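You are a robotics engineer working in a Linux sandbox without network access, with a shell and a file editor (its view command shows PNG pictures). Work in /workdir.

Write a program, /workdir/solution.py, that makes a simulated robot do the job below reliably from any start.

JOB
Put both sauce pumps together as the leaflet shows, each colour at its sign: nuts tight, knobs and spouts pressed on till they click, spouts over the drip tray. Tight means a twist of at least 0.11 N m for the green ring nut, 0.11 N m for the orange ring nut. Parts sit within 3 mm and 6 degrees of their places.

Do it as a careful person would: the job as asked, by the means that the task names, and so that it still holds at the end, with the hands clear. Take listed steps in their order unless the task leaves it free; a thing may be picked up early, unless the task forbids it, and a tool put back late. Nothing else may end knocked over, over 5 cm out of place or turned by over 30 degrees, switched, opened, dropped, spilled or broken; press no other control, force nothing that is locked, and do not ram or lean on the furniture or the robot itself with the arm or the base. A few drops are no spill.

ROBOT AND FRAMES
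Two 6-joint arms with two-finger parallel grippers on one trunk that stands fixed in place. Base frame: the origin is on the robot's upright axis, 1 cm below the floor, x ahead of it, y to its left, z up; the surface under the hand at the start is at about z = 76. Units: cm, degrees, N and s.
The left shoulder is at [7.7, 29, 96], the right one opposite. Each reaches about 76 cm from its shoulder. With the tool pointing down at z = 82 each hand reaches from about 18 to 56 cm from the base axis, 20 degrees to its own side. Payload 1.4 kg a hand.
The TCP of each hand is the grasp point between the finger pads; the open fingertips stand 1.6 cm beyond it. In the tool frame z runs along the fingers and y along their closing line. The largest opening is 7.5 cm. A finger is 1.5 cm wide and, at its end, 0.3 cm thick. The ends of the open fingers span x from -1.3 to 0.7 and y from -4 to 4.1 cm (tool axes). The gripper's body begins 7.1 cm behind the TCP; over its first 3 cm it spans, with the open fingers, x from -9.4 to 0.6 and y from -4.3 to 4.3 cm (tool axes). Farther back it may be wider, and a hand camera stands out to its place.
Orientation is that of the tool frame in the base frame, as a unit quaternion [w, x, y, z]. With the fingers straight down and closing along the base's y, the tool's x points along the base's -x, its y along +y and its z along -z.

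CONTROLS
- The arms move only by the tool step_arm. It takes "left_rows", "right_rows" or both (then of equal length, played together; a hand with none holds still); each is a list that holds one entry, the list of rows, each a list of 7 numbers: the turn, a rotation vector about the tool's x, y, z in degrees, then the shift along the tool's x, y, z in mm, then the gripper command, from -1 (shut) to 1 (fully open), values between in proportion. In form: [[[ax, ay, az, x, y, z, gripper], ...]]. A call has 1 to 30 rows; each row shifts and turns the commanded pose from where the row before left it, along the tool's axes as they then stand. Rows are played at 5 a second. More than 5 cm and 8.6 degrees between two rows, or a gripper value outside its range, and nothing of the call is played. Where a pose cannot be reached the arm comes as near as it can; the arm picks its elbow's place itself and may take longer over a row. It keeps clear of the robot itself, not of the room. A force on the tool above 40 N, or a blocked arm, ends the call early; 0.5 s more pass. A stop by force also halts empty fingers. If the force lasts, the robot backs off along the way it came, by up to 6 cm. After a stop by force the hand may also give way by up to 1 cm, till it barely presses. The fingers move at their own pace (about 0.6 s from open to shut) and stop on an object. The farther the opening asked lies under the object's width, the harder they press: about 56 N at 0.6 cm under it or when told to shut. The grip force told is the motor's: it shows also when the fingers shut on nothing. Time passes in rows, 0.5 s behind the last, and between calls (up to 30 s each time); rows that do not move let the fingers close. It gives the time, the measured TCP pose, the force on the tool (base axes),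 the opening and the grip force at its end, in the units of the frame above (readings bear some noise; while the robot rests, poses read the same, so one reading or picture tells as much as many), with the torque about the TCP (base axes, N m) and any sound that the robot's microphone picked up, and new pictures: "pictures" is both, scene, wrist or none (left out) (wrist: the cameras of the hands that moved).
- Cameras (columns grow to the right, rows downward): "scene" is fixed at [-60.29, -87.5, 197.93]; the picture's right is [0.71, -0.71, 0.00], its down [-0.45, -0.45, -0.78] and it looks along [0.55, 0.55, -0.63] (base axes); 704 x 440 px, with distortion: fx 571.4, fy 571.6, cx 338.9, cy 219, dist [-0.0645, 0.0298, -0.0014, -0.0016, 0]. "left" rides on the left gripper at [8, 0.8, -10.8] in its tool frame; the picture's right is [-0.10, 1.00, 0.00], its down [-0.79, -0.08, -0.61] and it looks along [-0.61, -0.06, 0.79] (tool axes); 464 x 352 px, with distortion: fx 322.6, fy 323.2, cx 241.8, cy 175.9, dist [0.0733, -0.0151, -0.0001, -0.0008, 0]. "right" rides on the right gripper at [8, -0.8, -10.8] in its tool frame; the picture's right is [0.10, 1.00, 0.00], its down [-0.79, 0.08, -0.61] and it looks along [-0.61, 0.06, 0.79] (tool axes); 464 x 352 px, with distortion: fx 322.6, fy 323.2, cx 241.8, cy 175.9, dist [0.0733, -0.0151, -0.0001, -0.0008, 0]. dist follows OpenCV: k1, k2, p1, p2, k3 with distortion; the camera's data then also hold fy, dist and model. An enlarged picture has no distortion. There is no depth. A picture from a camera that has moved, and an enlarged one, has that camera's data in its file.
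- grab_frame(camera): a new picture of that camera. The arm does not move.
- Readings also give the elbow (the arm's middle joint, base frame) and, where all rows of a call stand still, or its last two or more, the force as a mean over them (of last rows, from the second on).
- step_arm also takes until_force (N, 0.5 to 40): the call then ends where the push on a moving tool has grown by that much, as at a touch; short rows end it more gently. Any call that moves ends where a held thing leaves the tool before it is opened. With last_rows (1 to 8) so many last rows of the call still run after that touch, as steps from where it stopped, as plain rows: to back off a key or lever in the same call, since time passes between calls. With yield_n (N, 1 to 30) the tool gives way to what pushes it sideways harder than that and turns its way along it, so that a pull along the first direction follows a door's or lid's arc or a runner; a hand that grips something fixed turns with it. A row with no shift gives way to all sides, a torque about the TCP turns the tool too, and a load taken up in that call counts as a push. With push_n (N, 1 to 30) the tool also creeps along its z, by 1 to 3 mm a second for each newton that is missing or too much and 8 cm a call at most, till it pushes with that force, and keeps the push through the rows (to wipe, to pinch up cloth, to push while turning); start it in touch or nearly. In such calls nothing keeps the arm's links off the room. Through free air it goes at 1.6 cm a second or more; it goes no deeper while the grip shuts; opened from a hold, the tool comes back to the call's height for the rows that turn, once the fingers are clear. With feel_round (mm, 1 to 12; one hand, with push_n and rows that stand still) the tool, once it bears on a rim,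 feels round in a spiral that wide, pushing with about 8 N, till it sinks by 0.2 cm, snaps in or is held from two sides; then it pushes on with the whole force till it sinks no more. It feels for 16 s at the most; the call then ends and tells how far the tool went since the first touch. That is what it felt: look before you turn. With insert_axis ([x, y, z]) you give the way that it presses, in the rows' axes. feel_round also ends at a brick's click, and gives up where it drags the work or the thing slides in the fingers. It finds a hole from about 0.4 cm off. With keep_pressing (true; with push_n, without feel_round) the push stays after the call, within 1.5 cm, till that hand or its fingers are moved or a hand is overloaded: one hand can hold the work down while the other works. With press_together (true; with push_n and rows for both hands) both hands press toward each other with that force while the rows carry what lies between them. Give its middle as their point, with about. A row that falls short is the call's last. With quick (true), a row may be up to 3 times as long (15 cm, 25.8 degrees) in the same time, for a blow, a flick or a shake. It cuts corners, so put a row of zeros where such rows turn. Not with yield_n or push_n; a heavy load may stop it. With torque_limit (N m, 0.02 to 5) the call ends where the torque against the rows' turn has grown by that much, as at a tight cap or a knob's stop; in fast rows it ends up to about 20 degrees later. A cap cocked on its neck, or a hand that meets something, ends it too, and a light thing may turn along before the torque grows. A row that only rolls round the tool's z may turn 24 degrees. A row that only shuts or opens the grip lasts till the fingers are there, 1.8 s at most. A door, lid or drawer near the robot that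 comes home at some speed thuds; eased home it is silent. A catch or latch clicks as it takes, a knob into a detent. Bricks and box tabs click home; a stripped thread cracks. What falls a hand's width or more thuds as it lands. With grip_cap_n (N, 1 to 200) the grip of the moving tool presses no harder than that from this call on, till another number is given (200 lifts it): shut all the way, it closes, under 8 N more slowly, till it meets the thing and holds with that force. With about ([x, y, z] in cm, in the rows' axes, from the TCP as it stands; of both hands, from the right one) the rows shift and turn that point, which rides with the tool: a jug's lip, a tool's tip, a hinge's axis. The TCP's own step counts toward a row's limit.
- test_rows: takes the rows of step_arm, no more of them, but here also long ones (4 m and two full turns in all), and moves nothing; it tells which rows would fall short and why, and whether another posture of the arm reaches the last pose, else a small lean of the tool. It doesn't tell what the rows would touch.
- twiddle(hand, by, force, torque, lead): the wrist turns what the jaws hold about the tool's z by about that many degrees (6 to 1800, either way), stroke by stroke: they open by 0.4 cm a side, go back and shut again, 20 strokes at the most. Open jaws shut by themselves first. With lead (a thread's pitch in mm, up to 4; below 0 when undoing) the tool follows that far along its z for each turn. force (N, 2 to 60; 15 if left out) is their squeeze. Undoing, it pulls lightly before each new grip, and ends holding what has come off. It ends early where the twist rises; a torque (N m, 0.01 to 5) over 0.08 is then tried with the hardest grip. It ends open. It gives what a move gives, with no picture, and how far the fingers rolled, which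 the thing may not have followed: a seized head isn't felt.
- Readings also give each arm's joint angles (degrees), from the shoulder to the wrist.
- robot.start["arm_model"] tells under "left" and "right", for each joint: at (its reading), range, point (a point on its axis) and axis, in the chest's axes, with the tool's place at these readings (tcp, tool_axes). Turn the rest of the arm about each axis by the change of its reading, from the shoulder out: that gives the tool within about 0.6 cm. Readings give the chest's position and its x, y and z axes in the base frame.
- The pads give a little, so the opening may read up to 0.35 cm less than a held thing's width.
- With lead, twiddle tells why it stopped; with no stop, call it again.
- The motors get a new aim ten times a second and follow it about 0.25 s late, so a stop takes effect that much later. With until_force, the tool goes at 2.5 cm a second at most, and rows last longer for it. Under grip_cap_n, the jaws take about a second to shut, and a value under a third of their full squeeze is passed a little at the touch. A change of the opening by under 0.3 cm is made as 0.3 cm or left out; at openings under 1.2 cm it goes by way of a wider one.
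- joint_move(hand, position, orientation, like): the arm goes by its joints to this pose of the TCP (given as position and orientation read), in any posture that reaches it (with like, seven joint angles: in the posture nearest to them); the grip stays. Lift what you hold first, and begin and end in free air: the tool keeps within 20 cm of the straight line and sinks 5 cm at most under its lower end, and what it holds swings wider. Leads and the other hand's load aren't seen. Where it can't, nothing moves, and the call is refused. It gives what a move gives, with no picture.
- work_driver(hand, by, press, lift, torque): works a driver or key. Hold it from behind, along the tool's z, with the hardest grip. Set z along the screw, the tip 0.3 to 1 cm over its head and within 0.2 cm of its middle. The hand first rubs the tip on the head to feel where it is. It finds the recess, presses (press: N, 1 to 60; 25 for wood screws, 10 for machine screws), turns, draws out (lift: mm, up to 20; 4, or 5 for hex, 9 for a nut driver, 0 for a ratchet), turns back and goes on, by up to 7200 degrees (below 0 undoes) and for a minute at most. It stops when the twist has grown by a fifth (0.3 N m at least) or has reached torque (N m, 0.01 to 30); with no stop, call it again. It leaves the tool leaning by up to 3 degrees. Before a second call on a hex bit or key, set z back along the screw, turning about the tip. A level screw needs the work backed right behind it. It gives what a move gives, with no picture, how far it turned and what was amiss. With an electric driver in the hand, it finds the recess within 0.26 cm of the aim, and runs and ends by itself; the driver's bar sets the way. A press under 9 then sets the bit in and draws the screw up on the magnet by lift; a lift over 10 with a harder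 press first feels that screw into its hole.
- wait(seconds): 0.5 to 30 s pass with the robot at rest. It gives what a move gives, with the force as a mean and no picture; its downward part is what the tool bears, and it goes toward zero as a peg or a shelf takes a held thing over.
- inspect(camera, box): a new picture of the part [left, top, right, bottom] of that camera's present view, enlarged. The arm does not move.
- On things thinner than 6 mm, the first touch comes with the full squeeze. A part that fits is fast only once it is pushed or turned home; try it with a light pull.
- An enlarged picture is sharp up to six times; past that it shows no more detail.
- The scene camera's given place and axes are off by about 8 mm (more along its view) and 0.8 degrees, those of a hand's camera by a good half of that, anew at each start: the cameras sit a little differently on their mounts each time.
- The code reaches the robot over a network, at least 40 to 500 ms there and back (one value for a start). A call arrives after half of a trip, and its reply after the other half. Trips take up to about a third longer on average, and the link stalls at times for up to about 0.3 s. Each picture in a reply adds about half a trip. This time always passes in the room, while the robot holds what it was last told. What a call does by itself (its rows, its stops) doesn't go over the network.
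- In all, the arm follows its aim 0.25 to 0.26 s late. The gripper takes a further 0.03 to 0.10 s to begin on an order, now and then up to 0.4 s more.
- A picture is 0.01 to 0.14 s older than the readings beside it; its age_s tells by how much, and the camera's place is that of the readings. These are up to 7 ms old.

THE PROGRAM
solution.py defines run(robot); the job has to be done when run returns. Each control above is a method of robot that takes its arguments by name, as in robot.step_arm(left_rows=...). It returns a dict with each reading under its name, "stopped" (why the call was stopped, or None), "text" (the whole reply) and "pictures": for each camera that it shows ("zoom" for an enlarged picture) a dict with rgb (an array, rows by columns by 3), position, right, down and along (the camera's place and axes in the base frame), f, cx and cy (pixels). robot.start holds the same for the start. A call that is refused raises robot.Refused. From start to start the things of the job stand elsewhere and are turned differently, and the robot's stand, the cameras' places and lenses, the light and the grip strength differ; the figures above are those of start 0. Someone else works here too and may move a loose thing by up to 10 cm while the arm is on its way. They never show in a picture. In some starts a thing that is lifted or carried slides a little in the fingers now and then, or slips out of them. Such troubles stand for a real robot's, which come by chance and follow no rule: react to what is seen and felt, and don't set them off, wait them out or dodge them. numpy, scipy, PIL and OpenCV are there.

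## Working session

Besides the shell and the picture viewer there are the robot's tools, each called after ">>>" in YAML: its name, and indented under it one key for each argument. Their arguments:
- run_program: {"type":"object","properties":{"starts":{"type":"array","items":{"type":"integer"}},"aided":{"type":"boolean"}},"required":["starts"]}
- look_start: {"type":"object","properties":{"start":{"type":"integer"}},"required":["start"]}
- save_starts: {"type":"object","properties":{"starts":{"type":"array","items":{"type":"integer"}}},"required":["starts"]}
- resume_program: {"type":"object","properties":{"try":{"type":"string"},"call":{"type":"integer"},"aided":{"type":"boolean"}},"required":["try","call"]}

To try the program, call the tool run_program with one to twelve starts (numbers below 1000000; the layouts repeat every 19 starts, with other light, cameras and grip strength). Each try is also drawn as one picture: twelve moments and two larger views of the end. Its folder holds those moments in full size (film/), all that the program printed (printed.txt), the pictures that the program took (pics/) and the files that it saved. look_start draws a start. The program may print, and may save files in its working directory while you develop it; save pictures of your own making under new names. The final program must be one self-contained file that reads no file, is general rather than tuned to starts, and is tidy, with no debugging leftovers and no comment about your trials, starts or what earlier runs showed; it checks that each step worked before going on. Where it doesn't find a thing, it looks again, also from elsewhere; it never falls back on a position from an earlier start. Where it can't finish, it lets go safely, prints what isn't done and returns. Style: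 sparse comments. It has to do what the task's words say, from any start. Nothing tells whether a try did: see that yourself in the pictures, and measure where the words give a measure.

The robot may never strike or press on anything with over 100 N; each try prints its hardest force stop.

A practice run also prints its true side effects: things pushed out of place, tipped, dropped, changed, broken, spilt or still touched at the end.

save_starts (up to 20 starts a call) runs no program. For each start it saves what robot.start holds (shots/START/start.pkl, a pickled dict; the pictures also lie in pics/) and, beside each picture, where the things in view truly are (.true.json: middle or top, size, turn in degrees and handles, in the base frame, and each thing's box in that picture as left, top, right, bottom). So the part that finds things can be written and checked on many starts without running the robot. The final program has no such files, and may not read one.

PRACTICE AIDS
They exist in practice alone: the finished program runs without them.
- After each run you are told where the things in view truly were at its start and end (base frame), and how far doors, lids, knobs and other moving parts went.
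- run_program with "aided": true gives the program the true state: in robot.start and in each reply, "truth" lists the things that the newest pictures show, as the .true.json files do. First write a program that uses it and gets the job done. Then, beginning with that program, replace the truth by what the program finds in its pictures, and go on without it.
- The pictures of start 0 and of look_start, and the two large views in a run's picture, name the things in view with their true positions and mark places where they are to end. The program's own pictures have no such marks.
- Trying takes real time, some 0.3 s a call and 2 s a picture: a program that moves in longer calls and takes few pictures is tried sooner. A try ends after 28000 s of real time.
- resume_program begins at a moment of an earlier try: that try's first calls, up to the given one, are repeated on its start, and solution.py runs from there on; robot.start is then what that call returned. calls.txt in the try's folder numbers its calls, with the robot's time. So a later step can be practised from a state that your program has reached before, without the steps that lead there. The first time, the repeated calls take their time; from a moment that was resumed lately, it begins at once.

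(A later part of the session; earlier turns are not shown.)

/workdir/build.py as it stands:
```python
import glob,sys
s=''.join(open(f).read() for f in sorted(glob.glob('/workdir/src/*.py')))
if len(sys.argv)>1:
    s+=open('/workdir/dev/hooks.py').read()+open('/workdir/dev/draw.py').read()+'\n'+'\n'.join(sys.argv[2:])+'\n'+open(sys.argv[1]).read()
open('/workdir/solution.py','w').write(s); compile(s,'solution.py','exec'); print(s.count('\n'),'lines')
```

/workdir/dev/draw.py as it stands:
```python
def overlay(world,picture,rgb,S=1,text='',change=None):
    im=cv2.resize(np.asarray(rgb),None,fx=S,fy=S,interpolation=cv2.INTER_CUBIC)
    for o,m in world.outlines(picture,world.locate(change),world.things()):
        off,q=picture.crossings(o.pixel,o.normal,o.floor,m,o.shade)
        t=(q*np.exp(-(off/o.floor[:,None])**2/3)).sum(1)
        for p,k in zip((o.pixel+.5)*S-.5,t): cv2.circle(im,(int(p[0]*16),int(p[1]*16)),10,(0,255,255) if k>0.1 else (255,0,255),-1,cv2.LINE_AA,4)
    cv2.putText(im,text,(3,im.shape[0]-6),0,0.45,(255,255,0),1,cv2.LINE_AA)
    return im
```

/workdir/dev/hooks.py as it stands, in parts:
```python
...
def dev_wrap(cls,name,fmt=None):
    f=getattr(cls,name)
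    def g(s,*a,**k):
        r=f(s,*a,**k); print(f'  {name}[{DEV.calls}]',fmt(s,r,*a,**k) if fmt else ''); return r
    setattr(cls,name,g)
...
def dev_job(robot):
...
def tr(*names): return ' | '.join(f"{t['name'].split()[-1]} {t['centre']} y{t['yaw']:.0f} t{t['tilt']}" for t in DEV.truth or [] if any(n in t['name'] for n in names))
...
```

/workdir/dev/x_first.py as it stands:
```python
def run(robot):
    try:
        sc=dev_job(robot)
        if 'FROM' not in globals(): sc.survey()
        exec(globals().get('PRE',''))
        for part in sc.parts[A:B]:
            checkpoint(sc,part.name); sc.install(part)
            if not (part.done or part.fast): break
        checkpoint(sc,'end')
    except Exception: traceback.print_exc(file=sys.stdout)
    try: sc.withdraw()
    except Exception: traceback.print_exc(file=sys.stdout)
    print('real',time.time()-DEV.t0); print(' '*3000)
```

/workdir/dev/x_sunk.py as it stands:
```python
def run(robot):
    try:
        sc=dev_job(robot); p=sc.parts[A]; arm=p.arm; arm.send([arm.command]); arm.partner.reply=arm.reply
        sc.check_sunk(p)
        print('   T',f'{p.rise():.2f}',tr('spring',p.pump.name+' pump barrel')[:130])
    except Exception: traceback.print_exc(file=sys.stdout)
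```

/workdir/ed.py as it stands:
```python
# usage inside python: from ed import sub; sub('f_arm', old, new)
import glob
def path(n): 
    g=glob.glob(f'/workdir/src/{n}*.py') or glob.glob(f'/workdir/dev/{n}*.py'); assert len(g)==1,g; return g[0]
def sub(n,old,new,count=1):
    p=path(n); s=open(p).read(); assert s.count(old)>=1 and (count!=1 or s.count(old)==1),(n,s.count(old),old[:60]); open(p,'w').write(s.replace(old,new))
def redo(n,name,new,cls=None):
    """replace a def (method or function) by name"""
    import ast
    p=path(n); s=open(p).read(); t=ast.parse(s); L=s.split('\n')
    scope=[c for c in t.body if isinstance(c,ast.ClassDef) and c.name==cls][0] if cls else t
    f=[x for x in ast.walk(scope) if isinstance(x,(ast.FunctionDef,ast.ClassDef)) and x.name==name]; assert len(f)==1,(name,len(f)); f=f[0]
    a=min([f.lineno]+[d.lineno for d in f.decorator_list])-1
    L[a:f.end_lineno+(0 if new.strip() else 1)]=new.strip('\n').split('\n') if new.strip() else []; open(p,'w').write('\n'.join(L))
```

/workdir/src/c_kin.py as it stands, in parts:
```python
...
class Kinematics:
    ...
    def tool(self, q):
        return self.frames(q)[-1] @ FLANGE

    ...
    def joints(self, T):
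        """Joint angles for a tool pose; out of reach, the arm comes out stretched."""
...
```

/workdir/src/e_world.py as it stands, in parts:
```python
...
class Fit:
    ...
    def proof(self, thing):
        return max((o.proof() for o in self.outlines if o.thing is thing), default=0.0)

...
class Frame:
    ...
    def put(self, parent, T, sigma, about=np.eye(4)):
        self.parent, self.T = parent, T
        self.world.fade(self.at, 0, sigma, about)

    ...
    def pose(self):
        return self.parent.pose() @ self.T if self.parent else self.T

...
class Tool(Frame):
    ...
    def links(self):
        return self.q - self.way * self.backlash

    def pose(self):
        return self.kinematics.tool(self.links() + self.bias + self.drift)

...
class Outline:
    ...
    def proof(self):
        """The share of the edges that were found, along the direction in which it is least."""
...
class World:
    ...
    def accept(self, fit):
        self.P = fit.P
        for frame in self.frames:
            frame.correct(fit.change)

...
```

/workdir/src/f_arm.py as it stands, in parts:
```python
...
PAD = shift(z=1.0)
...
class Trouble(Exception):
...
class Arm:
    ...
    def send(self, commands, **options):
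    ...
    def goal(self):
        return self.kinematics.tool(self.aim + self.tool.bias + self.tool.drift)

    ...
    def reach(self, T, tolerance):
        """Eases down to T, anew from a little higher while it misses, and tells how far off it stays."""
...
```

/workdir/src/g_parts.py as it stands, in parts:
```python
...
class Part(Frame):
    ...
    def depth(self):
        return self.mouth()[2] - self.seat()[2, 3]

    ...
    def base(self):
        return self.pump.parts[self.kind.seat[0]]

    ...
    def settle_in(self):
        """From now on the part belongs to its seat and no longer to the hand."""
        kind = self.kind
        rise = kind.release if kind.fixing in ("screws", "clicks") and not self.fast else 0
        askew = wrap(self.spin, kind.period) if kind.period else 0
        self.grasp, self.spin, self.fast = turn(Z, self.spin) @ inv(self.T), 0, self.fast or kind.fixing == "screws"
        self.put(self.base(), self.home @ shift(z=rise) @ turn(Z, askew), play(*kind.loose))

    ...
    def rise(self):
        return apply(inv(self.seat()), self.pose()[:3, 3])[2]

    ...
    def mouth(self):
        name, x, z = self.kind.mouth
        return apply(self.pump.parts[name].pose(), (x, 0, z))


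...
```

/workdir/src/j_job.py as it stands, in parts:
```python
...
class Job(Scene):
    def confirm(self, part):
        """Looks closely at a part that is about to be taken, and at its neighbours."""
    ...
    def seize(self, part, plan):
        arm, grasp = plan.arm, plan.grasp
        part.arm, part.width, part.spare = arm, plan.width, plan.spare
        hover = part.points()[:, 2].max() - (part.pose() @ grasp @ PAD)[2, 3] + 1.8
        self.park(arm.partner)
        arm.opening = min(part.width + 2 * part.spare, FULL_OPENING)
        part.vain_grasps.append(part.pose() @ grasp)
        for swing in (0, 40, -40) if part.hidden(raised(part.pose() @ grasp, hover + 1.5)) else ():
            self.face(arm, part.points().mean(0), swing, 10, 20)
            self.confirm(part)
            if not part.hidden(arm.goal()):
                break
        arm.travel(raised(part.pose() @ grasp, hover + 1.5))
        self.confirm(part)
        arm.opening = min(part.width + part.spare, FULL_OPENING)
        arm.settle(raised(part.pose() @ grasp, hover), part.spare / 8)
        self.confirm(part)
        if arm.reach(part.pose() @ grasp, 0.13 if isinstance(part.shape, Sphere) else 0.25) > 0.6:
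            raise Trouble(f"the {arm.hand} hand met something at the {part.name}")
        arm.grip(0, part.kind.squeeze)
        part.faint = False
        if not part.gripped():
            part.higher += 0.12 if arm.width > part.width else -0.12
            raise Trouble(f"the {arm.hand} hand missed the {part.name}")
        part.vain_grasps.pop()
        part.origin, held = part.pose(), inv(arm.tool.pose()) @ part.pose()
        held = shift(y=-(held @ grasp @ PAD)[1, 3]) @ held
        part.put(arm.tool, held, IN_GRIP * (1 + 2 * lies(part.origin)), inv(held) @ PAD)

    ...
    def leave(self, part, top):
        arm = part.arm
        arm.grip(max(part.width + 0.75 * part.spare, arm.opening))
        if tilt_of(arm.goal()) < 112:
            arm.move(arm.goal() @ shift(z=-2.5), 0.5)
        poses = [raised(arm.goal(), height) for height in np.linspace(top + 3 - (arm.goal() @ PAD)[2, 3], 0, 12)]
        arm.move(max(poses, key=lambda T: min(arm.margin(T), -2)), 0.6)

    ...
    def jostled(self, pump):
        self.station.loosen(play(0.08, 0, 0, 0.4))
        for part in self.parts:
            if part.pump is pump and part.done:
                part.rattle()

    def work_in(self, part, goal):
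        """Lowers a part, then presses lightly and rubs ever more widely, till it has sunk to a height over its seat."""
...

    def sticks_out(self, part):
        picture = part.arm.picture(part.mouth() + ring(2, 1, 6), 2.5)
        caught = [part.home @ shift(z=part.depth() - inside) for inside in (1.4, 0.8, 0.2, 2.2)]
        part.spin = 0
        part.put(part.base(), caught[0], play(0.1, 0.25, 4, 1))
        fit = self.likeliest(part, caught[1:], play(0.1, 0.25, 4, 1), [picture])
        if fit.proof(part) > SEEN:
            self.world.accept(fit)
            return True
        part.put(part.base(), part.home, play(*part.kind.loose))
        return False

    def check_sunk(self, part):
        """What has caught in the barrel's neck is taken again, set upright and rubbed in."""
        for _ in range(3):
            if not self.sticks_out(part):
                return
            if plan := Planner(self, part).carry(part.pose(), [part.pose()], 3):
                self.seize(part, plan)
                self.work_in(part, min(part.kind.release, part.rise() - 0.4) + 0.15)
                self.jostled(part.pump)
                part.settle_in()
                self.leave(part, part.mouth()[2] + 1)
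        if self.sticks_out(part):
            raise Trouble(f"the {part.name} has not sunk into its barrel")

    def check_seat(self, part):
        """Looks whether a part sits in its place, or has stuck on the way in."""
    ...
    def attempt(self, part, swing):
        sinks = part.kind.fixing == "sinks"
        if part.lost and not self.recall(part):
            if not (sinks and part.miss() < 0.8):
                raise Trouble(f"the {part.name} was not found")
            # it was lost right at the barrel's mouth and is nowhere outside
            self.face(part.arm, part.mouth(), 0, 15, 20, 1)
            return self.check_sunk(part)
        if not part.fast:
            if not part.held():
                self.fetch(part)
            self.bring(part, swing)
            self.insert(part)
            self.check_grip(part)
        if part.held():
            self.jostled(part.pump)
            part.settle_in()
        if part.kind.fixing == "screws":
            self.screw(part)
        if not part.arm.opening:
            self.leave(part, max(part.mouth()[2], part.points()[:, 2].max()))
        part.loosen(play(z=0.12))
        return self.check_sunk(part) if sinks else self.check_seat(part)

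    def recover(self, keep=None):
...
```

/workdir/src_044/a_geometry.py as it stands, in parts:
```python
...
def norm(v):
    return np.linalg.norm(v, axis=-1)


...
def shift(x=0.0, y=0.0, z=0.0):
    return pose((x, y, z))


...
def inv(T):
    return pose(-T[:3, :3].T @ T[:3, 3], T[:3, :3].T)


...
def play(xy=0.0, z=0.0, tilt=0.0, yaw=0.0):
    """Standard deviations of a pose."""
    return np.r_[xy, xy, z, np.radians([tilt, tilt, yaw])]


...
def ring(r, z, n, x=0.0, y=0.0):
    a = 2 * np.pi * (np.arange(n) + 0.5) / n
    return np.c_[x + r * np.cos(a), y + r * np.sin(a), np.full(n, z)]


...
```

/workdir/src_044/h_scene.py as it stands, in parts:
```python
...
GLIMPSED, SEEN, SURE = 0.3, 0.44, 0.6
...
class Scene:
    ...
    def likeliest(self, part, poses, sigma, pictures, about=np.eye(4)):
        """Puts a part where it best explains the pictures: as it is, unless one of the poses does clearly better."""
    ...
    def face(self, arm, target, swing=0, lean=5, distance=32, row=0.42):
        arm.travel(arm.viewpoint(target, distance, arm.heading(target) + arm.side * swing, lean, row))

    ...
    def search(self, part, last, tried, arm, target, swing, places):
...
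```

View /tmp/m.png

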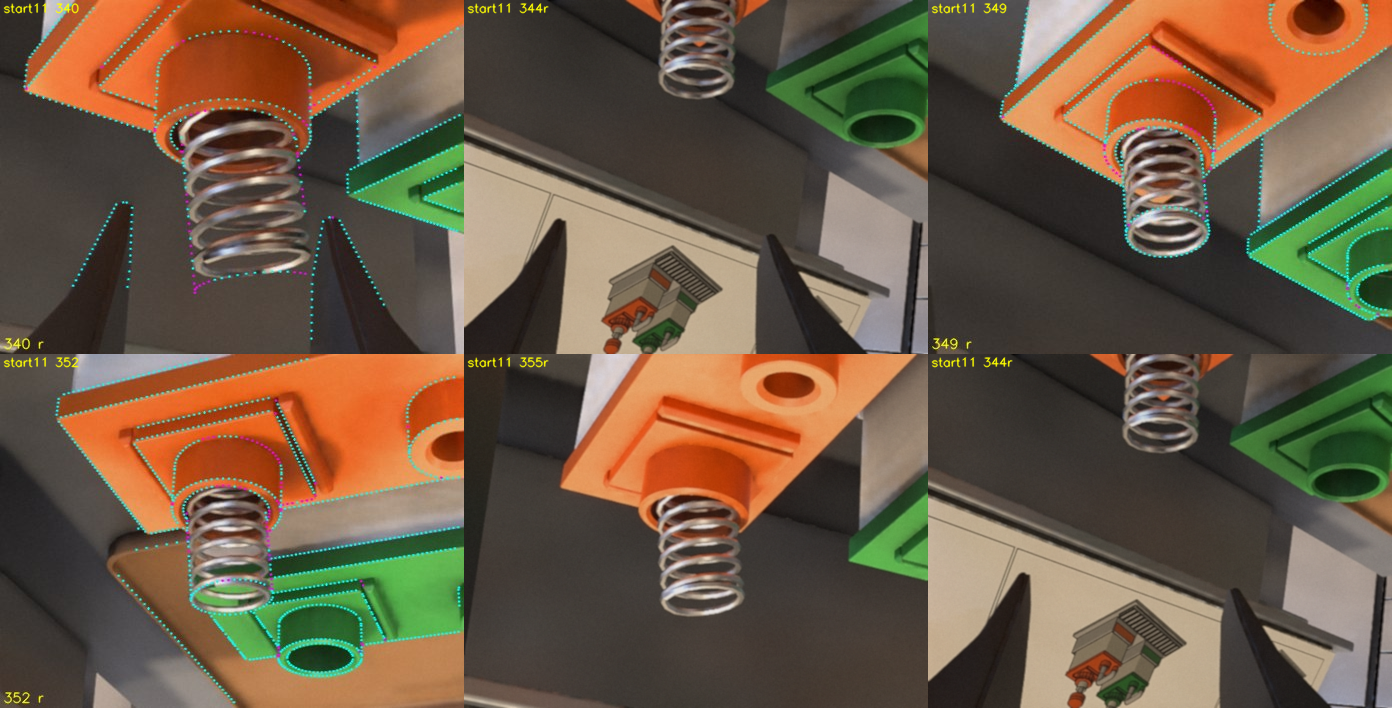

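```bash
cd /workdir && cat > e.py <<'EOF'
from ed import *
sub('j_job','''        self.confirm(part)
        if arm.reach(part.pose() @ grasp, 0.13''','''        self.confirm(part)
        self.clasp(part, grasp)
        part.vain_grasps.pop()

    def clasp(self, part, grasp):
        arm = part.arm
        if arm.reach(part.pose() @ grasp, 0.13''')
sub('j_job','''            raise Trouble(f"the {arm.hand} hand missed the {part.name}")
        part.vain_grasps.pop()
''','''            raise Trouble(f"the {arm.hand} hand missed the {part.name}")
''')
redo('j_job','sticks_out','''
    def sticks_out(self, part):
        picture, doubt = part.arm.picture(part.mouth() + ring(2, 1, 6), 2.5), play(0.1, 0.25, 4, 1)
        caught = [part.home @ shift(z=part.depth() - inside) for inside in (1.4, 0.8, 0.2, 2.2)]
        part.put(part.base(), caught[0], doubt)
        part.lost, part.spin = False, 0
        fit = self.likeliest(part, caught[1:], doubt, [picture])
        part.faint = fit.proof(part) > SEEN
        if part.faint:
            self.world.accept(fit)
        else:
            part.put(part.base(), part.home, play(*part.kind.loose))
        return part.faint
''')
redo('j_job','check_sunk','''
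    def check_sunk(self, part):
        """What has caught in the barrel's neck is taken again, set upright and rubbed in."""
        for tries_left in (3, 2, 1, 0):
            if not self.sticks_out(part):
                return
            if not tries_left:
                raise Trouble(f"the {part.name} has not sunk into its barrel")
            self.clasp(part, part.grasp)
            self.work_in(part, min(part.kind.release, part.rise() - 0.4) + 0.15)
            self.jostled(part.pump)
            part.settle_in()
            self.leave(part, part.mouth()[2])
''')
sub('j_job','''            self.face(part.arm, part.mouth(), 0, 15, 20, 1)
            return self.check_sunk(part)
''','''            self.face(part.arm, part.mouth(), 0, 15, 20, 1)
            if not self.sticks_out(part):
                return
''')
sub('j_job','''        return self.check_sunk(part) if sinks else self.check_seat(part)
''','''        (self.check_sunk if sinks else self.check_seat)(part)
''')
EOF
python3 e.py; python3 build.py dev/x_sunk.py 'FROM="045s11",338' A=9
```

```text
2286 lines
```

>>> resume_program:
  try: "045_start11"
  call: 338
  aided: true

```text
start 11: the program ran to its end; ended at 822 s after 6 calls; force stops 0; side effects: none; picture: runs/052_start11/film.png
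truly, at the start (base frame, cm): sauce station middle [50.4, 6.1, 76.5], turned -93.0 degrees; sauce jar middle [61.4, 23.2, 79.0], turned -93.0 degrees; green jar lid middle [62.0, 33.7, 76.1], turned -93.0 degrees; green pump barrel middle [45.5, 22.4, 79.6], turned -101.0 degrees; valve ball middle [36.6, 11.7, 75.0], turned -16.0 degrees; pump spring middle [40.6, 27.3, 76.7], turned -93.0 degrees; green piston middle [49.7, 28.7, 79.0], turned -93.0 degrees; portion collar middle [40.9, 32.8, 75.5], turned -93.0 degrees; sauce jar middle [56.7, -11.9, 79.0], turned -94.0 degrees; orange jar lid middle [56.1, -22.3, 76.1], turned -94.0 degrees; orange pump barrel middle [44.9, -9.1, 79.6], turned -94.0 degrees; valve ball middle [35.9, -8.1, 75.5], turned -94.0 degrees; pump spring middle [35.6, -13.5, 76.7], turned -94.0 degrees; orange piston middle [44.4, -15.9, 79.0], turned -94.0 degrees; portion collar middle [35.2, -19.0, 75.5], turned -94.0 degrees; green ring nut middle [41.2, 38.8, 75.6], turned -93.0 degrees
truly, at the end (base frame, cm): sauce station middle [50.4, 6.1, 76.5], turned -93.0 degrees; sauce jar middle [54.1, 10.8, 79.3], turned -93.0 degrees; green jar lid middle [54.1, 10.7, 84.2], turned -93.0 degrees; green pump barrel middle [56.3, 10.6, 81.4], turned -93.0 degrees; green piston middle [49.7, 28.7, 79.0], turned -93.0 degrees; portion collar middle [40.9, 32.8, 75.5], turned -93.0 degrees; sauce jar middle [53.5, 1.2, 79.3], turned -93.0 degrees; orange jar lid middle [53.5, 1.2, 84.2], turned -93.0 degrees; orange pump barrel middle [55.8, 1.1, 81.4], turned -93.0 degrees; pump spring middle [55.8, 1.3, 86.6], turned -93.0 degrees; orange piston middle [44.4, -15.8, 79.0], turned -94.0 degrees; portion collar middle [35.2, -19.0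, 75.5], turned -94.0 degrees; green ring nut middle [41.2, 38.8, 75.6], turned -93.0 degrees; green pump knob middle [46.5, 34.0, 75.9], turned -93.0 degrees; green spout middle [50.2, 39.0, 77.9], turned -93.0 degrees; orange ring nut middle [34.8, -25.0, 75.6], turned -94.0 degrees
  likeliest[340] orange spring score 0.38 proof 0.61 station 0.72
   look 340 r x2.3 rfing:81 rfing:77 gjar:64 glid:84 gbarr:76 olid:85 obarr:73 ospri:53
  sticks_out[340] True 0.38 rise 6.33
  reach[344] right err [-0.04  0.04 -0.61] F [2.3 1.2 0.6]
Traceback (most recent call last):
  File "solution.py", line 2284, in run
    sc.check_sunk(p)
    ~~~~~~~~~~~~~^^^
  File "solution.py", line 2060, in check_sunk
    self.clasp(part, part.grasp)
    ~~~~~~~~~~^^^^^^^^^^^^^^^^^^
  File "solution.py", line 1800, in clasp
    raise Trouble(f"the {arm.hand} hand met something at the {part.name}")
<run_path>.Trouble: the right hand met something at the orange spring
```

```bash
cd /workdir && cut -c1-260 runs/052*/calls.txt | tail -8; cat src/c_kin.py; awk '/== orange spring/,/== green piston/' runs/045_start11/printed.txt | cut -c1-200
```

```text
337 811.2 s step_arm
338 811.4 s inspect
339 812.7 s step_arm
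340 812.9 s inspect
341 815.9 s step_arm
342 818.0 s step_arm
343 820.2 s step_arm
344 822.4 s step_arm


# ---------------------------------------------------------------- arm kinematics

UPPER_ARM, FOREARM, WRIST, SHOULDER_OUT = 26.4, (24.5, 6.0), 7.4, 2.0
FLANGE = pose((16.63, 0, -4.4), [[0, 0, 1], [0, 1, 0], [-1, 0, 0]])
JOINT_AXES = np.array([Z, Y, Y, Y, Z, X])
LINKS = np.array([[0, 0, 0], [SHOULDER_OUT, 0, 0], [0, 0, UPPER_ARM], [FOREARM[0], 0, FOREARM[1]], [WRIST, 0, 0], [0, 0, 0]])
JOINT_ENDS = np.radians([[-145, 145], [-87, 117], [-73, 84], [-87.8, 87.8], [-85, 85], [-117.8, 117.8]])
JOINT_RANGE = JOINT_ENDS + np.outer(np.radians([25, 5, 4.5, 0.2, 5, 0.2]), [1, -1])
STRETCHED = np.radians(-42)
FINGERS_DOWN = turn(Y, 180)
HAND_BALLS = np.array([[x, side * y, z, radius] for side in (1, -1) for x, y, z, radius in (
    (8.2, 0, -12.7, 2), (-1, 3.45, -1.1, 2.05), (-7.8, 3.4, -7.3, 3.3), (-0.85, 4.5, -5.6, 2.45), (-1, 0, -18, 4.4))])


def tool_pose(p, yaw, lean):
    """The tool at p, its fingers leaning forward from straight down."""
    return pose(p) @ turn(Z, yaw) @ turn(Y, -lean) @ FINGERS_DOWN


class Kinematics:
    def __init__(self, start, hand):
        points = np.array(start["arm_model"][hand]["point"])
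        self.shoulder = np.r_[points[0, :2], points[1, 2]] + np.round(start["chest position"], 1)

    def frames(self, q):
        frames = [pose(self.shoulder)]
        for link, axis, angle in zip(LINKS, JOINT_AXES, q):
            frames.append(frames[-1] @ pose(link, exp_rot(axis * angle)))
        return frames[1:]

    def tool(self, q):
        return self.frames(q)[-1] @ FLANGE

    def jacobian(self, q, T):
        """How a frame T that rides on the hand moves, in its own axes, with each joint."""
        frames = np.array(self.frames(q))
        axes = np.einsum("nij,nj->ni", frames[:, :3, :3], JOINT_AXES)
        return np.c_[np.cross(axes, T[:3, 3] - frames[:, :3, 3]) @ T[:3, :3], axes @ T[:3, :3]].T

    def joints(self, T):
        """Joint angles for a tool pose; out of reach, the arm comes out stretched."""
        W = T @ inv(FLANGE)
        x, y, z = W[:3, 3] - self.shoulder
        heading = np.arctan2(y, x)
        M = exp_rot(-heading * Z) @ W[:3, :3]
        pitch = np.arctan2(-M[2, 0], M[0, 0])
        r, z = np.hypot(x, y) - SHOULDER_OUT - WRIST * np.cos(pitch), z + WRIST * np.sin(pitch)
        fore = np.hypot(*FOREARM)
        bend = np.arccos(np.clip((r * r + z * z - UPPER_ARM ** 2 - fore ** 2) / (2 * UPPER_ARM * fore), -1, 1))
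        shoulder = np.arctan2(r, z) - np.arctan2(fore * np.sin(bend), UPPER_ARM + fore * np.cos(bend))
        elbow = bend - np.arctan2(*FOREARM)
        return np.array([heading, shoulder, elbow, pitch - shoulder - elbow,
                         np.arcsin(np.clip(M[1, 0], -1, 1)), np.arctan2(-M[1, 2], M[1, 1])])

    def clearance(self, T):
        """Roughly the gap between the hand and the robot's trunk or shoulder."""
        balls = apply(T, HAND_BALLS[:, :3])
        x, y, z = (balls - self.shoulder).T
        trunk, shoulder = np.abs(balls) - TRUNK, np.c_[np.hypot(x, y) - 5.25, 0 * y, z - 5.5]
        return (norm(np.maximum([trunk, shoulder], 0)) - HAND_BALLS[:, 3]).min()

    def margin(self, q):
        """Degrees left to the nearest end of a joint's useful range, or to the trunk."""
        return min(6 * self.clearance(self.tool(q)) - 1, np.degrees(np.minimum(q - JOINT_RANGE[:, 0], JOINT_RANGE[:, 1] - q).min()))
== orange spring @call 308 t=730 real=878
  to_seat[308] orange spring right cost 22 lean 35 pad [0.  0.  3.3] goal [55.38  1.87 84.54] yaw -2.6 tilt 0.3
  travel[309] left to [ 28.    37.47 102.  ] err [-0.16 -0.07  0.25] q [19. -9. 12. 75. -8. 19.]
  travel[310] right to [ 34.9  -13.18  82.74] err [ 0.16 -0.   -0.37] q [30.  8. 50. -2. -2.  1.]
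   look 311 r x1.4 rfing:54 rfing:81 stat:67 gtray:57 otray:67 ojar:71 ospri:55 opist:78 ocoll:73 oknob:77
  sees[311] orange spring True 0.63 [ 35.32 -12.93  74.62] yaw -2.9 tilt 0.2
  settle[312] err [-0.17  0.07  0.09] F [0.4 0.  1. ]
   look 313 r x1.4 rfing:77 rfing:80 stat:66 gtray:50 gjar:58 otray:65 ojar:64 ospri:57 opist:79 ocoll:81 oknob:74
  sees[313] orange spring True 0.65 [ 35.19 -13.05  74.63] yaw -2.9 tilt 0.1
  reach[314] right err [-0.16  0.11 -0.05] F [-0.7  0.1  1.5]
  grip[315] right (0, 15) width 2.19 F [0.5 0.3 0.6] grip 17.1
  move[316] right err [0.09 0.34 0.16] F [-0.6 -0.8 -1.4] M [ 0.03 -0.02  0.01]
  move[318] right err [-0.09 -0.14 -0.37] F [4.3 2.  0.8] M [-0.04  0.02  0.  ]
  travel[318] right to [54.83  1.45 91.62] err [-0.09 -0.14 -0.37] q [ 33.  53. -43.  46.  -3.   4.]
  travel[319] left to [49.28 22.91 99.47] err [0.33 0.26 0.21] q [ -5.  34. -35.  78. -26.  64.]
   look 320 l x1.0 lfing:81 lfing:64 stat:63 gjar:62 glid:79 gbarr:75 otray:77 ojar:57 olid:68 obarr:60 ospri:46 onut:47 ocoll:65 oknob:49
  likeliest[322] orange spring score 0.53 proof 0.81 station 0.76
   look 321 l x4.0 otray:84 ojar:47 olid:75 obarr:71 ospri:70
   look 322 r x1.5 rfing:69 rfing:70 gtray:57 gjar:64 glid:85 gbarr:83 ojar:71 olid:84 obarr:71 ospri:53
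  sight[322] orange spring 0.53 off [ 0.02 -0.15  8.3 ] yaw -1.0 tilt 0.7 pad [-0.31 -0.17  3.09] lean 34.1
  settle[326] err [-0.15  0.01 -0.14] F [ 2.5  0.9 -0.3]
  likeliest[328] orange spring score 0.48 proof 0.78 station 0.75
   look 327 l x4.3 otray:84 ojar:47 olid:77 obarr:68 ospri:67
   look 328 r x1.6 rfing:63 rfing:70 gjar:62 glid:85 gbarr:83 ojar:70 olid:83 obarr:71 ospri:44
  sight[328] orange spring 0.48 off [-0.21 -0.    7.12] yaw -0.9 tilt 2.7 pad [-0.39 -0.19  3.76] lean 36.1
  settle[329] err [0.03 0.04 0.06] F [1.4 1.5 0.5]
  likeliest[331] orange spring score 0.42 proof 0.58 station 0.76
   look 330 l x4.2 otray:84 ojar:48 olid:76 obarr:69 ospri:50
   look 331 r x1.6 rfing:66 rfing:73 gjar:62 glid:84 gbarr:84 ojar:66 olid:85 obarr:72 ospri:45
  sight[331] orange spring 0.42 off [0.05 0.01 7.99] yaw 1.5 tilt 1.7 pad [-0.36 -0.22  3.75] lean 36.1
  move[332] right err [0.25 0.3  0.23] F [1.5 0.1 2.2] M [-0.08 -0.02  0.02]
  work_in[332] True rise 6.75 goal 6.90 miss 0.49
  move[333] right err [0.4  0.43 1.13] F [ 0.6 -0.1  6.9] M [-0.08  0.   -0.02]
  bear[334] (1.8, 0, 0) d [0.27 0.3  0.62] F [-0.6 -0.5  0. ] M [ 0.02 -0.05 -0.01]
  bear[335] (1.8, 0.2, 0.0) d [ 0.05 -0.04 -0.47] F [-2.2 -2.1  0.5] M [-0.02 -0.01  0.03]
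  work_in[335] True rise 5.67 goal 5.95 miss 0.06
  grip[336] right (3.4000000000000004,) width 3.39 F [-1.7 -1.   0. ] grip 0.2
  move[337] right err [ 0.1   0.04 -0.42] F [-2.3 -1.8 -0.3] M [ 0.03 -0.04  0.03]
  sees[338] orange spring False 0.26 [55.47  1.75 84.53] yaw -2.2 tilt 0.1
  check_seat[338] orange spring [0. 0. 0.] yaw -0.0 tilt 0.0
== green piston @call 338 t=811 real=993
```

```bash
cd /workdir && cat > dev/x_sunk.py <<'EOF'
dev_wrap(Arm,'run',lambda s,r,*a,**k:f'{s.hand} n {len(a[0])} err {np.degrees(s.tool.links()-s.aim)} way {s.tool.way} q {np.degrees(s.tool.q)} cmd-q {np.degrees(s.kinematics.joints(s.command)-s.tool.q)} bl {np.degrees(s.tool.backlash)} dz {s.tool.pose()[2,3]-s.goal()[2,3]:.2f} F {s.force}')
def run(robot):
    try:
        sc=dev_job(robot); p=sc.parts[A]; arm=p.arm; arm.send([arm.command]); arm.partner.reply=arm.reply
        sc.check_sunk(p)
        print('   T',f'{p.rise():.2f}',tr('spring',p.pump.name+' pump barrel')[:130])
    except Exception as e: print(e)
EOF
python3 build.py dev/x_sunk.py 'FROM="045s11",338' A=9; grep -h "reach\[" runs/04[245]*/printed.txt | python3 -c "
import sys,re,numpy as np
E=[[float(x) for x in re.search(r'err \[(.*?)\]',l)[1].split()] for l in sys.stdin]; E=np.array(E); n=np.linalg.norm(E,axis=1); print(len(n),np.percentile(n,[50,90,97,99,100])); print(E[np.argsort(-n)[:10]])"
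```

```text
2287 lines
236 [0.17190058 0.28799617 0.35445714 0.85325766 0.96788429]
[[ 0.3  -0.02  0.92]
 [-0.71  0.25 -0.58]
 [-0.21 -0.7   0.45]
 [-0.15  0.03 -0.83]
 [-0.05  0.    0.37]
 [-0.28  0.1   0.21]
 [-0.03  0.02  0.36]
 [ 0.14 -0.31 -0.1 ]
 [ 0.2  -0.22  0.19]
 [ 0.3  -0.18  0.03]]
```

>>> resume_program:
  try: "045_start11"
  call: 338
  aided: true

```text
start 11: the program ran to its end; ended at 837 s after 10 calls; force stops 0; side effects: none; picture: runs/053_start11/film.png
truly, at the start (base frame, cm): sauce station middle [50.4, 6.1, 76.5], turned -93.0 degrees; sauce jar middle [61.4, 23.2, 79.0], turned -93.0 degrees; green jar lid middle [62.0, 33.7, 76.1], turned -93.0 degrees; green pump barrel middle [45.5, 22.4, 79.6], turned -101.0 degrees; valve ball middle [36.6, 11.7, 75.0], turned -16.0 degrees; pump spring middle [40.6, 27.3, 76.7], turned -93.0 degrees; green piston middle [49.7, 28.7, 79.0], turned -93.0 degrees; portion collar middle [40.9, 32.8, 75.5], turned -93.0 degrees; sauce jar middle [56.7, -11.9, 79.0], turned -94.0 degrees; orange jar lid middle [56.1, -22.3, 76.1], turned -94.0 degrees; orange pump barrel middle [44.9, -9.1, 79.6], turned -94.0 degrees; valve ball middle [35.9, -8.1, 75.5], turned -94.0 degrees; pump spring middle [35.6, -13.5, 76.7], turned -94.0 degrees; orange piston middle [44.4, -15.9, 79.0], turned -94.0 degrees; portion collar middle [35.2, -19.0, 75.5], turned -94.0 degrees; green ring nut middle [41.2, 38.8, 75.6], turned -93.0 degrees
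truly, at the end (base frame, cm): sauce station middle [50.4, 6.1, 76.5], turned -93.0 degrees; sauce jar middle [54.1, 10.8, 79.3], turned -93.0 degrees; green jar lid middle [54.1, 10.7, 84.2], turned -93.0 degrees; green pump barrel middle [56.3, 10.6, 81.4], turned -93.0 degrees; green piston middle [49.7, 28.7, 79.0], turned -93.0 degrees; portion collar middle [40.9, 32.8, 75.5], turned -93.0 degrees; sauce jar middle [53.6, 1.2, 79.3], turned -93.0 degrees; orange jar lid middle [53.7, 1.3, 84.2], turned -93.0 degrees; orange pump barrel middle [55.9, 1.2, 81.4], turned -93.0 degrees; pump spring middle [56.0, 1.2, 80.8], turned -114.0 degrees; orange piston middle [44.4, -15.8, 79.0], turned -94.0 degrees; portion collar middle [35.2, -19.0, 75.5], turned -94.0 degrees; green ring nut middle [41.2, 38.8, 75.6], turned -93.0 degrees; green pump knob middle [46.5, 34.0, 75.9], turned -93.0 degrees; green spout middle [50.2, 39.0, 77.9], turned -93.0 degrees; orange ring nut middle [34.8, -25.0, 75.6], turned -94.0 degrees
  likeliest[340] orange spring score 0.38 proof 0.61 station 0.72
   look 340 r x2.3 rfing:81 rfing:77 gjar:64 glid:84 gbarr:76 olid:84 obarr:73 ospri:53
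  sticks_out[340] True 0.38 rise 6.33
  run[341] right n 6 err [-0.06 -1.22  1.32 -1.    0.3  -0.2 ] way [ 1.  1. -1.  1. -1. -1.] q [ 35.21  56.15 -47.12  48.76  -9.36   1.62] cmd-q [ 0.3   1.14 -0.72  0.76 -0.71 -0.29] bl [ 0.16  0.01 -0.02  0.01  0.07  0.1 ] dz 0.56 F [-2.4 -1.9  0. ]
  run[342] right n 7 err [ 0.11 -0.77  1.5  -0.66 -0.41 -0.31] way [ 1. -1.  1. -1. -1. -1.] q [ 35.39  56.57 -46.97  49.07 -10.06   1.51] cmd-q [ 0.16 -0.97  0.54 -0.58 -0.53 -0.29] bl [ 0.16  0.01 -0.02  0.01  0.07  0.1 ] dz -0.02 F [1.3 0.8 0.5]
  reach[342] right err [-0.15 -0.15 -0.02] F [1.3 0.8 0.5]
  grip[343] right (0, 30.0) width 1.83 F [ 0.   0.5 -0.2] grip 27.8
  run[344] right n 13 err [ 0.08  0.14 -2.21  1.19 -0.02 -0.42] way [-1. -1.  1. -1.  1.  1.] q [ 32.64  49.71 -32.53  36.47  -3.16   2.83] cmd-q [-0.35 -1.19  2.84 -1.86  0.64  0.8 ] bl [ 0.16  0.01 -0.02  0.01  0.07  0.1 ] dz 1.02 F [1.7 1.1 2.6]
  move[344] right err [0.35 0.29 1.02] F [1.7 1.1 2.6] M [-0.08  0.02 -0.02]
  run[345] right n 4 err [ 0.03  0.17 -1.62  1.52  0.04 -0.33] way [-1. -1. -1.  1.  1.  1.] q [ 32.59  49.61 -32.69  37.72  -3.1    2.92] cmd-q [-0.3  -0.48  1.46 -0.14  0.61  0.71] bl [ 0.16  0.01 -0.02  0.01  0.07  0.1 ] dz 0.56 F [-2.  -1.  -0.4]
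  bear[345] (1.8, 0, 0) d [0.05 0.05 0.56] F [-2.  -1.  -0.4] M [-0.04 -0.04  0.  ]
  run[346] right n 20 err [ 0.28  0.03 -0.89  0.36 -0.44  0.07] way [ 1.  1. -1.  1. -1.  1.] q [ 33.15  49.52 -31.89  36.48  -3.72   3.32] cmd-q [-0.01  1.74  0.73  1.02 -0.15  0.3 ] bl [ 0.16  0.01 -0.02  0.01  0.07  0.1 ] dz 0.46 F [-2.7 -2.3  2.1]
  bear[346] (1.8, 0.2, 0.0) d [0.15 0.26 0.47] F [-2.7 -2.3  2.1] M [-0.02 -0.06  0.06]
  run[347] right n 20 err [ 0.19 -0.36 -0.46  0.26 -0.14 -0.04] way [ 1.  1. -1.  1. -1.  1.] q [ 33.07  49.16 -31.22  36.11  -3.43   3.21] cmd-q [ 0.08  2.13  0.3   1.12 -0.44  0.42] bl [ 0.16  0.01 -0.02  0.01  0.07  0.1 ] dz 0.59 F [-1.9 -1.4  2.8]
  bear[347] (1.8, 0.35, 0.0) d [0.08 0.22 0.6 ] F [-1.9 -1.4  2.8] M [-0.03 -0.02  0.04]
   [348] step_arm: stopped in row 6 (right hand): the held thing left the tool; the commanded pose is now the measured one ['stopped in row 6 (right hand): the held thing left the tool; the commanded pose is now the measured one']
stopped in row 6 (right hand): the held thing left the tool; the commanded pose is now the measured one
```

```bash
cd /workdir && cat > e.py <<'EOF'
from ed import *
sub('j_job','''        picture, doubt = part.arm.picture(part.mouth() + ring(2, 1, 6), 2.5), play(0.1, 0.25, 4, 1)
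''','''        pictures, doubt = [arm.picture(part.mouth() + ring(2, 1, 6), 2.5) for arm in self.arms], play(0.1, 0.25, 4, 1)
''')
sub('j_job','caught[1:], doubt, [picture])','caught[1:], doubt, pictures)')
sub('j_job','''            self.clasp(part, part.grasp)
''','''            self.clasp(part, pose((part.kind.grips[0].z - 0.15) * Z, part.grasp[:3, :3]) @ inv(PAD))
''')
EOF
python3 e.py; sed -i 1d dev/x_sunk.py; python3 build.py dev/x_sunk.py 'FROM="045s11",338' A=9
```

```text
2286 lines
```

>>> resume_program:
  try: "045_start11"
  call: 338
  aided: true

```text
start 11: the program ran to its end; ended at 829 s after 11 calls; force stops 0; side effects: none; picture: runs/054_start11/film.png
truly, at the start (base frame, cm): sauce station middle [50.4, 6.1, 76.5], turned -93.0 degrees; sauce jar middle [61.4, 23.2, 79.0], turned -93.0 degrees; green jar lid middle [62.0, 33.7, 76.1], turned -93.0 degrees; green pump barrel middle [45.5, 22.4, 79.6], turned -101.0 degrees; valve ball middle [36.6, 11.7, 75.0], turned -16.0 degrees; pump spring middle [40.6, 27.3, 76.7], turned -93.0 degrees; green piston middle [49.7, 28.7, 79.0], turned -93.0 degrees; portion collar middle [40.9, 32.8, 75.5], turned -93.0 degrees; sauce jar middle [56.7, -11.9, 79.0], turned -94.0 degrees; orange jar lid middle [56.1, -22.3, 76.1], turned -94.0 degrees; orange pump barrel middle [44.9, -9.1, 79.6], turned -94.0 degrees; valve ball middle [35.9, -8.1, 75.5], turned -94.0 degrees; pump spring middle [35.6, -13.5, 76.7], turned -94.0 degrees; orange piston middle [44.4, -15.9, 79.0], turned -94.0 degrees; portion collar middle [35.2, -19.0, 75.5], turned -94.0 degrees; green ring nut middle [41.2, 38.8, 75.6], turned -93.0 degrees
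truly, at the end (base frame, cm): sauce station middle [50.4, 6.1, 76.5], turned -93.0 degrees; sauce jar middle [54.1, 10.8, 79.3], turned -93.0 degrees; green jar lid middle [54.1, 10.7, 84.2], turned -93.0 degrees; green pump barrel middle [56.3, 10.6, 81.4], turned -93.0 degrees; green piston middle [49.7, 28.7, 79.0], turned -93.0 degrees; portion collar middle [40.9, 32.8, 75.5], turned -93.0 degrees; sauce jar middle [53.5, 1.2, 79.3], turned -93.0 degrees; orange jar lid middle [53.5, 1.3, 84.2], turned -93.0 degrees; orange pump barrel middle [55.7, 1.3, 81.4], turned -93.0 degrees; pump spring middle [55.7, 1.3, 80.8], turned -94.0 degrees; orange piston middle [44.4, -15.8, 79.0], turned -94.0 degrees; portion collar middle [35.2, -19.0, 75.5], turned -94.0 degrees; green ring nut middle [41.2, 38.8, 75.6], turned -93.0 degrees; green pump knob middle [46.5, 34.0, 75.9], turned -93.0 degrees; green spout middle [50.2, 39.0, 77.9], turned -93.0 degrees; orange ring nut middle [34.8, -25.0, 75.6], turned -94.0 degrees
  likeliest[341] orange spring score 0.46 proof 0.73 station 0.70
   look 340 l x4.9 otray:83 ojar:35 olid:76 obarr:63 ospri:64
   look 341 r x2.3 rfing:81 rfing:79 gjar:64 glid:84 gbarr:76 olid:85 obarr:74 ospri:51
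  sticks_out[341] True 0.53 rise 6.32
  reach[343] right err [-0.03 -0.12  0.25] F [1.9 1.1 0.8]
  grip[344] right (0, 30.0) width 2.13 F [-0.2 -0.7 -1.3] grip 26.9
  move[345] right err [-0.05  0.21 -0.3 ] F [ 1.1  1.8 -0.6] M [-0.05 -0.03  0.01]
  work_in[345] True rise 4.94 goal 5.65 miss 0.20
  grip[346] right (3.4000000000000004,) width 3.45 F [3.3 2.6 0.5] grip 0.2
  move[347] right err [-0.04  0.2  -0.28] F [ 0.  -1.1 -0.7] M [-0.01 -0.03  0.  ]
  likeliest[349] orange spring score 0.00 proof 0.01 station 0.65
  sticks_out[349] False 0.00 rise 0.00
   T 0.00 barrel [55.7, 1.3, 81.4] y-93 t0 | spring [55.7, 1.3, 80.8] y-94 t0
```

```bash
cd /workdir && (timeout 560 python3 dev/dry.py 35.5,2.5,-4 55.3,-2,-5 34,17,5 2>&1 | tail -30 | cut -c1-200); python3 build.py dev/x_first.py 'A,B=0,20'; nproc
```

```text
(35.5, 2.5, -4) RELAY onut 4s onut:l45/212
(55.3, -2, -5) gstroke64
(34, 17, 5)
2292 lines
2
```

>>> run_program:
  starts: [12,13,14,15]

```text
start 12: the program ran to its end; ended at 2482 s after 1159 calls; force stops 0; side effects: none; picture: runs/055_start12/film.png
truly, at the start (base frame, cm): sauce station middle [53.0, 13.7, 76.8], turned -83.0 degrees; sauce jar middle [60.4, 32.4, 79.3], turned -83.0 degrees; green jar lid middle [59.1, 42.8, 76.4], turned -83.0 degrees; green pump barrel middle [48.7, 29.0, 79.9], turned -83.0 degrees; valve ball middle [39.3, 29.3, 75.8], turned 54.0 degrees; pump spring middle [39.1, 32.9, 77.0], turned -83.0 degrees; green piston middle [47.9, 35.7, 79.3], turned -83.0 degrees; portion collar middle [38.5, 38.4, 75.8], turned -83.0 degrees; sauce jar middle [64.4, -2.8, 79.3], turned -83.0 degrees; orange jar lid middle [65.7, -13.2, 76.4], turned -83.0 degrees; orange pump barrel middle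 [52.3, -2.2, 79.9], turned -83.0 degrees; valve ball middle [47.0, -3.2, 75.8], turned -4.0 degrees; pump spring middle [43.9, -8.2, 77.0], turned -83.0 degrees; orange piston middle [53.1, -9.0, 79.3], turned -83.0 degrees; portion collar middle [44.6, -13.7, 75.8], turned -83.0 degrees; green ring nut middle [37.8, 44.3, 75.9], turned -83.0 degrees
truly, at the end (base frame, cm): sauce station middle [53.0, 13.7, 76.8], turned -83.0 degrees; sauce jar middle [55.8, 18.8, 79.6], turned -84.0 degrees; green jar lid middle [55.8, 18.9, 84.5], turned -84.0 degrees; green pump barrel middle [58.0, 19.2, 81.7], turned -85.0 degrees; valve ball middle [58.1, 19.1, 78.1], turned -49.0 degrees; pump spring middle [57.9, 19.1, 81.1], turned -115.0 degrees; green piston middle [58.0, 19.1, 87.4], turned -98.0 degrees; portion collar middle [58.0, 19.1, 87.8], turned -118.0 degrees; sauce jar middle [56.9, 9.3, 79.6], turned -84.0 degrees; orange jar lid middle [57.0, 9.3, 84.5], turned -84.0 degrees; orange pump barrel middle [59.2, 9.6, 81.7], turned -85.0 degrees; valve ball middle [59.1, 9.5, 78.1], turned 47.0 degrees; orange piston middle [59.2, 9.6, 87.4], turned -69.0 degrees; portion collar middle [59.2, 9.6, 87.8], turned -71.0 degrees; green ring nut middle [58.0, 19.2, 86.2], turned -116.0 degrees; green pump knob middle [58.0, 19.1, 91.7], turned -116.0 degrees

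start 13: the program ran to its end; ended at 2518 s after 1087 calls; force stops 0; side effects: none; picture: runs/055_start13/film.png
truly, at the start (base frame, cm): sauce station middle [49.0, 6.8, 77.2], turned -97.0 degrees; sauce jar middle [61.4, 23.1, 79.7], turned -96.0 degrees; green jar lid middle [62.5, 33.5, 76.8], turned -96.0 degrees; green pump barrel middle [46.1, 23.7, 80.3], turned -13.0 degrees; valve ball middle [40.8, 21.2, 76.2], turned 6.0 degrees; pump spring middle [40.8, 28.2, 77.4], turned -96.0 degrees; green piston middle [50.0, 29.1, 79.7], turned -96.0 degrees; portion collar middle [41.4, 33.7, 76.2], turned -96.0 degrees; sauce jar middle [56.4, -11.9, 79.7], turned -97.0 degrees; orange jar lid middle [55.2, -22.3, 76.8], turned -97.0 degrees; orange pump barrel middle [41.0, -6.6, 80.3], turned 151.0 degrees; valve ball middle [47.6, -6.5, 76.2], turned 174.0 degrees; pump spring middle [35.2, -12.5, 77.4], turned -97.0 degrees; orange piston middle [43.9, -15.3, 79.7], turned -97.0 degrees; portion collar middle [34.5, -17.9, 76.2], turned -97.0 degrees; green ring nut middle [42.0, 39.6, 76.3], turned -96.0 degrees
truly, at the end (base frame, cm): sauce station middle [49.0, 6.8, 77.2], turned -97.0 degrees; sauce jar middle [52.9, 11.2, 80.0], turned -97.0 degrees; green jar lid middle [53.0, 11.2, 84.9], turned -98.0 degrees; green pump barrel middle [55.2, 10.9, 82.1], turned -8.0 degrees; valve ball middle [55.3, 11.0, 78.5], turned -90.0 degrees; pump spring middle [55.2, 11.0, 81.5], turned -109.0 degrees; green piston middle [55.3, 10.9, 87.8], turned -125.0 degrees; portion collar middle [55.4, 10.9, 88.3], turned -136.0 degrees; sauce jar middle [51.9, 1.7, 80.0], turned -97.0 degrees; orange jar lid middle [51.8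, 1.7, 84.9], turned -97.0 degrees; orange pump barrel middle [54.0, 1.5, 82.1], turned 173.0 degrees; valve ball middle [54.1, 1.5, 78.5], turned 152.0 degrees; pump spring middle [53.9, 1.6, 81.5], turned -98.0 degrees; orange piston middle [54.1, 1.5, 87.8], turned -76.0 degrees; portion collar middle [54.1, 1.5, 88.3], turned -74.0 degrees; green ring nut middle [55.2, 10.9, 86.6], turned -120.0 degrees

start 14: the program ran to its end; ended at 1785 s after 836 calls; force stops 0; side effects: none; picture: runs/055_start14/film.png
truly, at the start (base frame, cm): sauce station middle [44.0, -0.3, 76.6], turned -84.0 degrees; sauce jar middle [51.7, 18.3, 79.0], turned -84.0 degrees; green jar lid middle [50.6, 28.7, 76.2], turned -84.0 degrees; green pump barrel middle [36.8, 13.5, 79.6], turned -57.0 degrees; valve ball middle [30.8, -0.7, 75.1], turned -141.0 degrees; pump spring middle [30.5, 19.2, 76.8], turned -84.0 degrees; green piston middle [39.3, 21.8, 79.0], turned -84.0 degrees; portion collar middle [29.9, 24.6, 75.6], turned -84.0 degrees; sauce jar middle [54.4, -16.8, 79.0], turned -83.0 degrees; orange jar lid middle [55.7, -27.3, 76.2], turned -83.0 degrees; orange pump barrel middle [42.3, -16.3, 79.6], turned -83.0 degrees; valve ball middle [33.9, -14.3, 75.6], turned 100.0 degrees; pump spring middle [33.9, -22.3, 76.8], turned -83.0 degrees; orange piston middle [43.1, -23.0, 79.0], turned -83.0 degrees; portion collar middle [34.6, -27.7, 75.6], turned -83.0 degrees; green ring nut middle [29.3, 30.6, 75.6], turned -84.0 degrees
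truly, at the end (base frame, cm): sauce station middle [44.0, -0.3, 76.6], turned -84.0 degrees; sauce jar middle [47.0, 4.8, 79.3], turned -85.0 degrees; green jar lid middle [47.0, 4.8, 84.3], turned -86.0 degrees; green pump barrel middle [49.2, 5.0, 81.4], turned -87.0 degrees; valve ball middle [49.2, 4.9, 77.9], turned -138.0 degrees; pump spring middle [49.1, 5.1, 80.9], turned -106.0 degrees; green piston middle [49.3, 5.1, 87.1], turned -115.0 degrees; portion collar middle [49.3, 5.1, 87.6], turned -51.0 degrees; sauce jar middle [47.9, -4.7, 79.3], turned -85.0 degrees; orange jar lid middle [47.9, -4.7, 84.3], turned -86.0 degrees; orange pump barrel middle [50.1, -4.5, 81.4], turned -88.0 degrees; valve ball middle [50.1, -4.5, 77.9], turned 9.0 degrees; orange piston middle [50.2, -4.5, 87.1], turned -64.0 degrees; portion collar middle [50.2, -4.4, 87.6], turned -57.0 degrees; green ring nut middle [49.2, 5.0, 85.9], turned -162.0 degrees; green pump knob middle [49.3, 5.1, 91.4], turned -103.0 degrees

start 15: the program ran to its end; ended at 2135 s after 962 calls; force stops 0; side effects: none; picture: runs/055_start15/film.png
truly, at the start (base frame, cm): sauce station middle [52.2, 11.3, 77.2], turned -86.0 degrees; sauce jar middle [60.4, 29.7, 79.7], turned -86.0 degrees; green jar lid middle [59.6, 40.2, 76.8], turned -86.0 degrees; green pump barrel middle [48.6, 26.8, 80.3], turned -86.0 degrees; valve ball middle [43.3, 25.3, 76.2], turned 115.0 degrees; pump spring middle [39.2, 31.1, 77.4], turned -86.0 degrees; green piston middle [48.0, 33.6, 79.7], turned -86.0 degrees; portion collar middle [38.8, 36.6, 76.2], turned -86.0 degrees; sauce jar middle [63.0, -5.6, 79.7], turned -86.0 degrees; orange jar lid middle [63.8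, -16.1, 76.8], turned -86.0 degrees; orange pump barrel middle [50.9, -4.5, 80.3], turned -86.0 degrees; valve ball middle [39.2, 10.0, 75.7], turned -159.0 degrees; pump spring middle [42.3, -10.2, 77.4], turned -86.0 degrees; orange piston middle [51.4, -11.3, 79.7], turned -86.0 degrees; portion collar middle [42.7, -15.7, 76.2], turned -86.0 degrees; green ring nut middle [38.3, 42.6, 76.3], turned -86.0 degrees
truly, at the end (base frame, cm): sauce station middle [52.2, 11.3, 77.2], turned -86.0 degrees; sauce jar middle [55.3, 16.4, 80.0], turned -86.0 degrees; green jar lid middle [55.3, 16.4, 84.9], turned -87.0 degrees; green pump barrel middle [57.5, 16.6, 82.1], turned -88.0 degrees; valve ball middle [57.5, 16.5, 78.5], turned 109.0 degrees; pump spring middle [57.6, 16.7, 81.5], turned -122.0 degrees; green piston middle [57.5, 16.6, 87.8], turned -92.0 degrees; portion collar middle [57.5, 16.6, 88.3], turned -103.0 degrees; sauce jar middle [56.1, 6.9, 80.0], turned -86.0 degrees; orange jar lid middle [56.1, 6.9, 84.9], turned -85.0 degrees; orange pump barrel middle [58.3, 7.1, 82.1], turned -86.0 degrees; valve ball middle [58.3, 7.1, 78.5], turned -119.0 degrees; pump spring middle [58.3, 7.2, 81.5], turned -80.0 degrees; orange piston middle [58.4, 7.2, 87.8], turned -80.0 degrees; portion collar middle [58.3, 7.2, 88.3], turned -75.0 degrees; green ring nut middle [57.5, 16.6, 86.6], turned -118.0 degrees
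```

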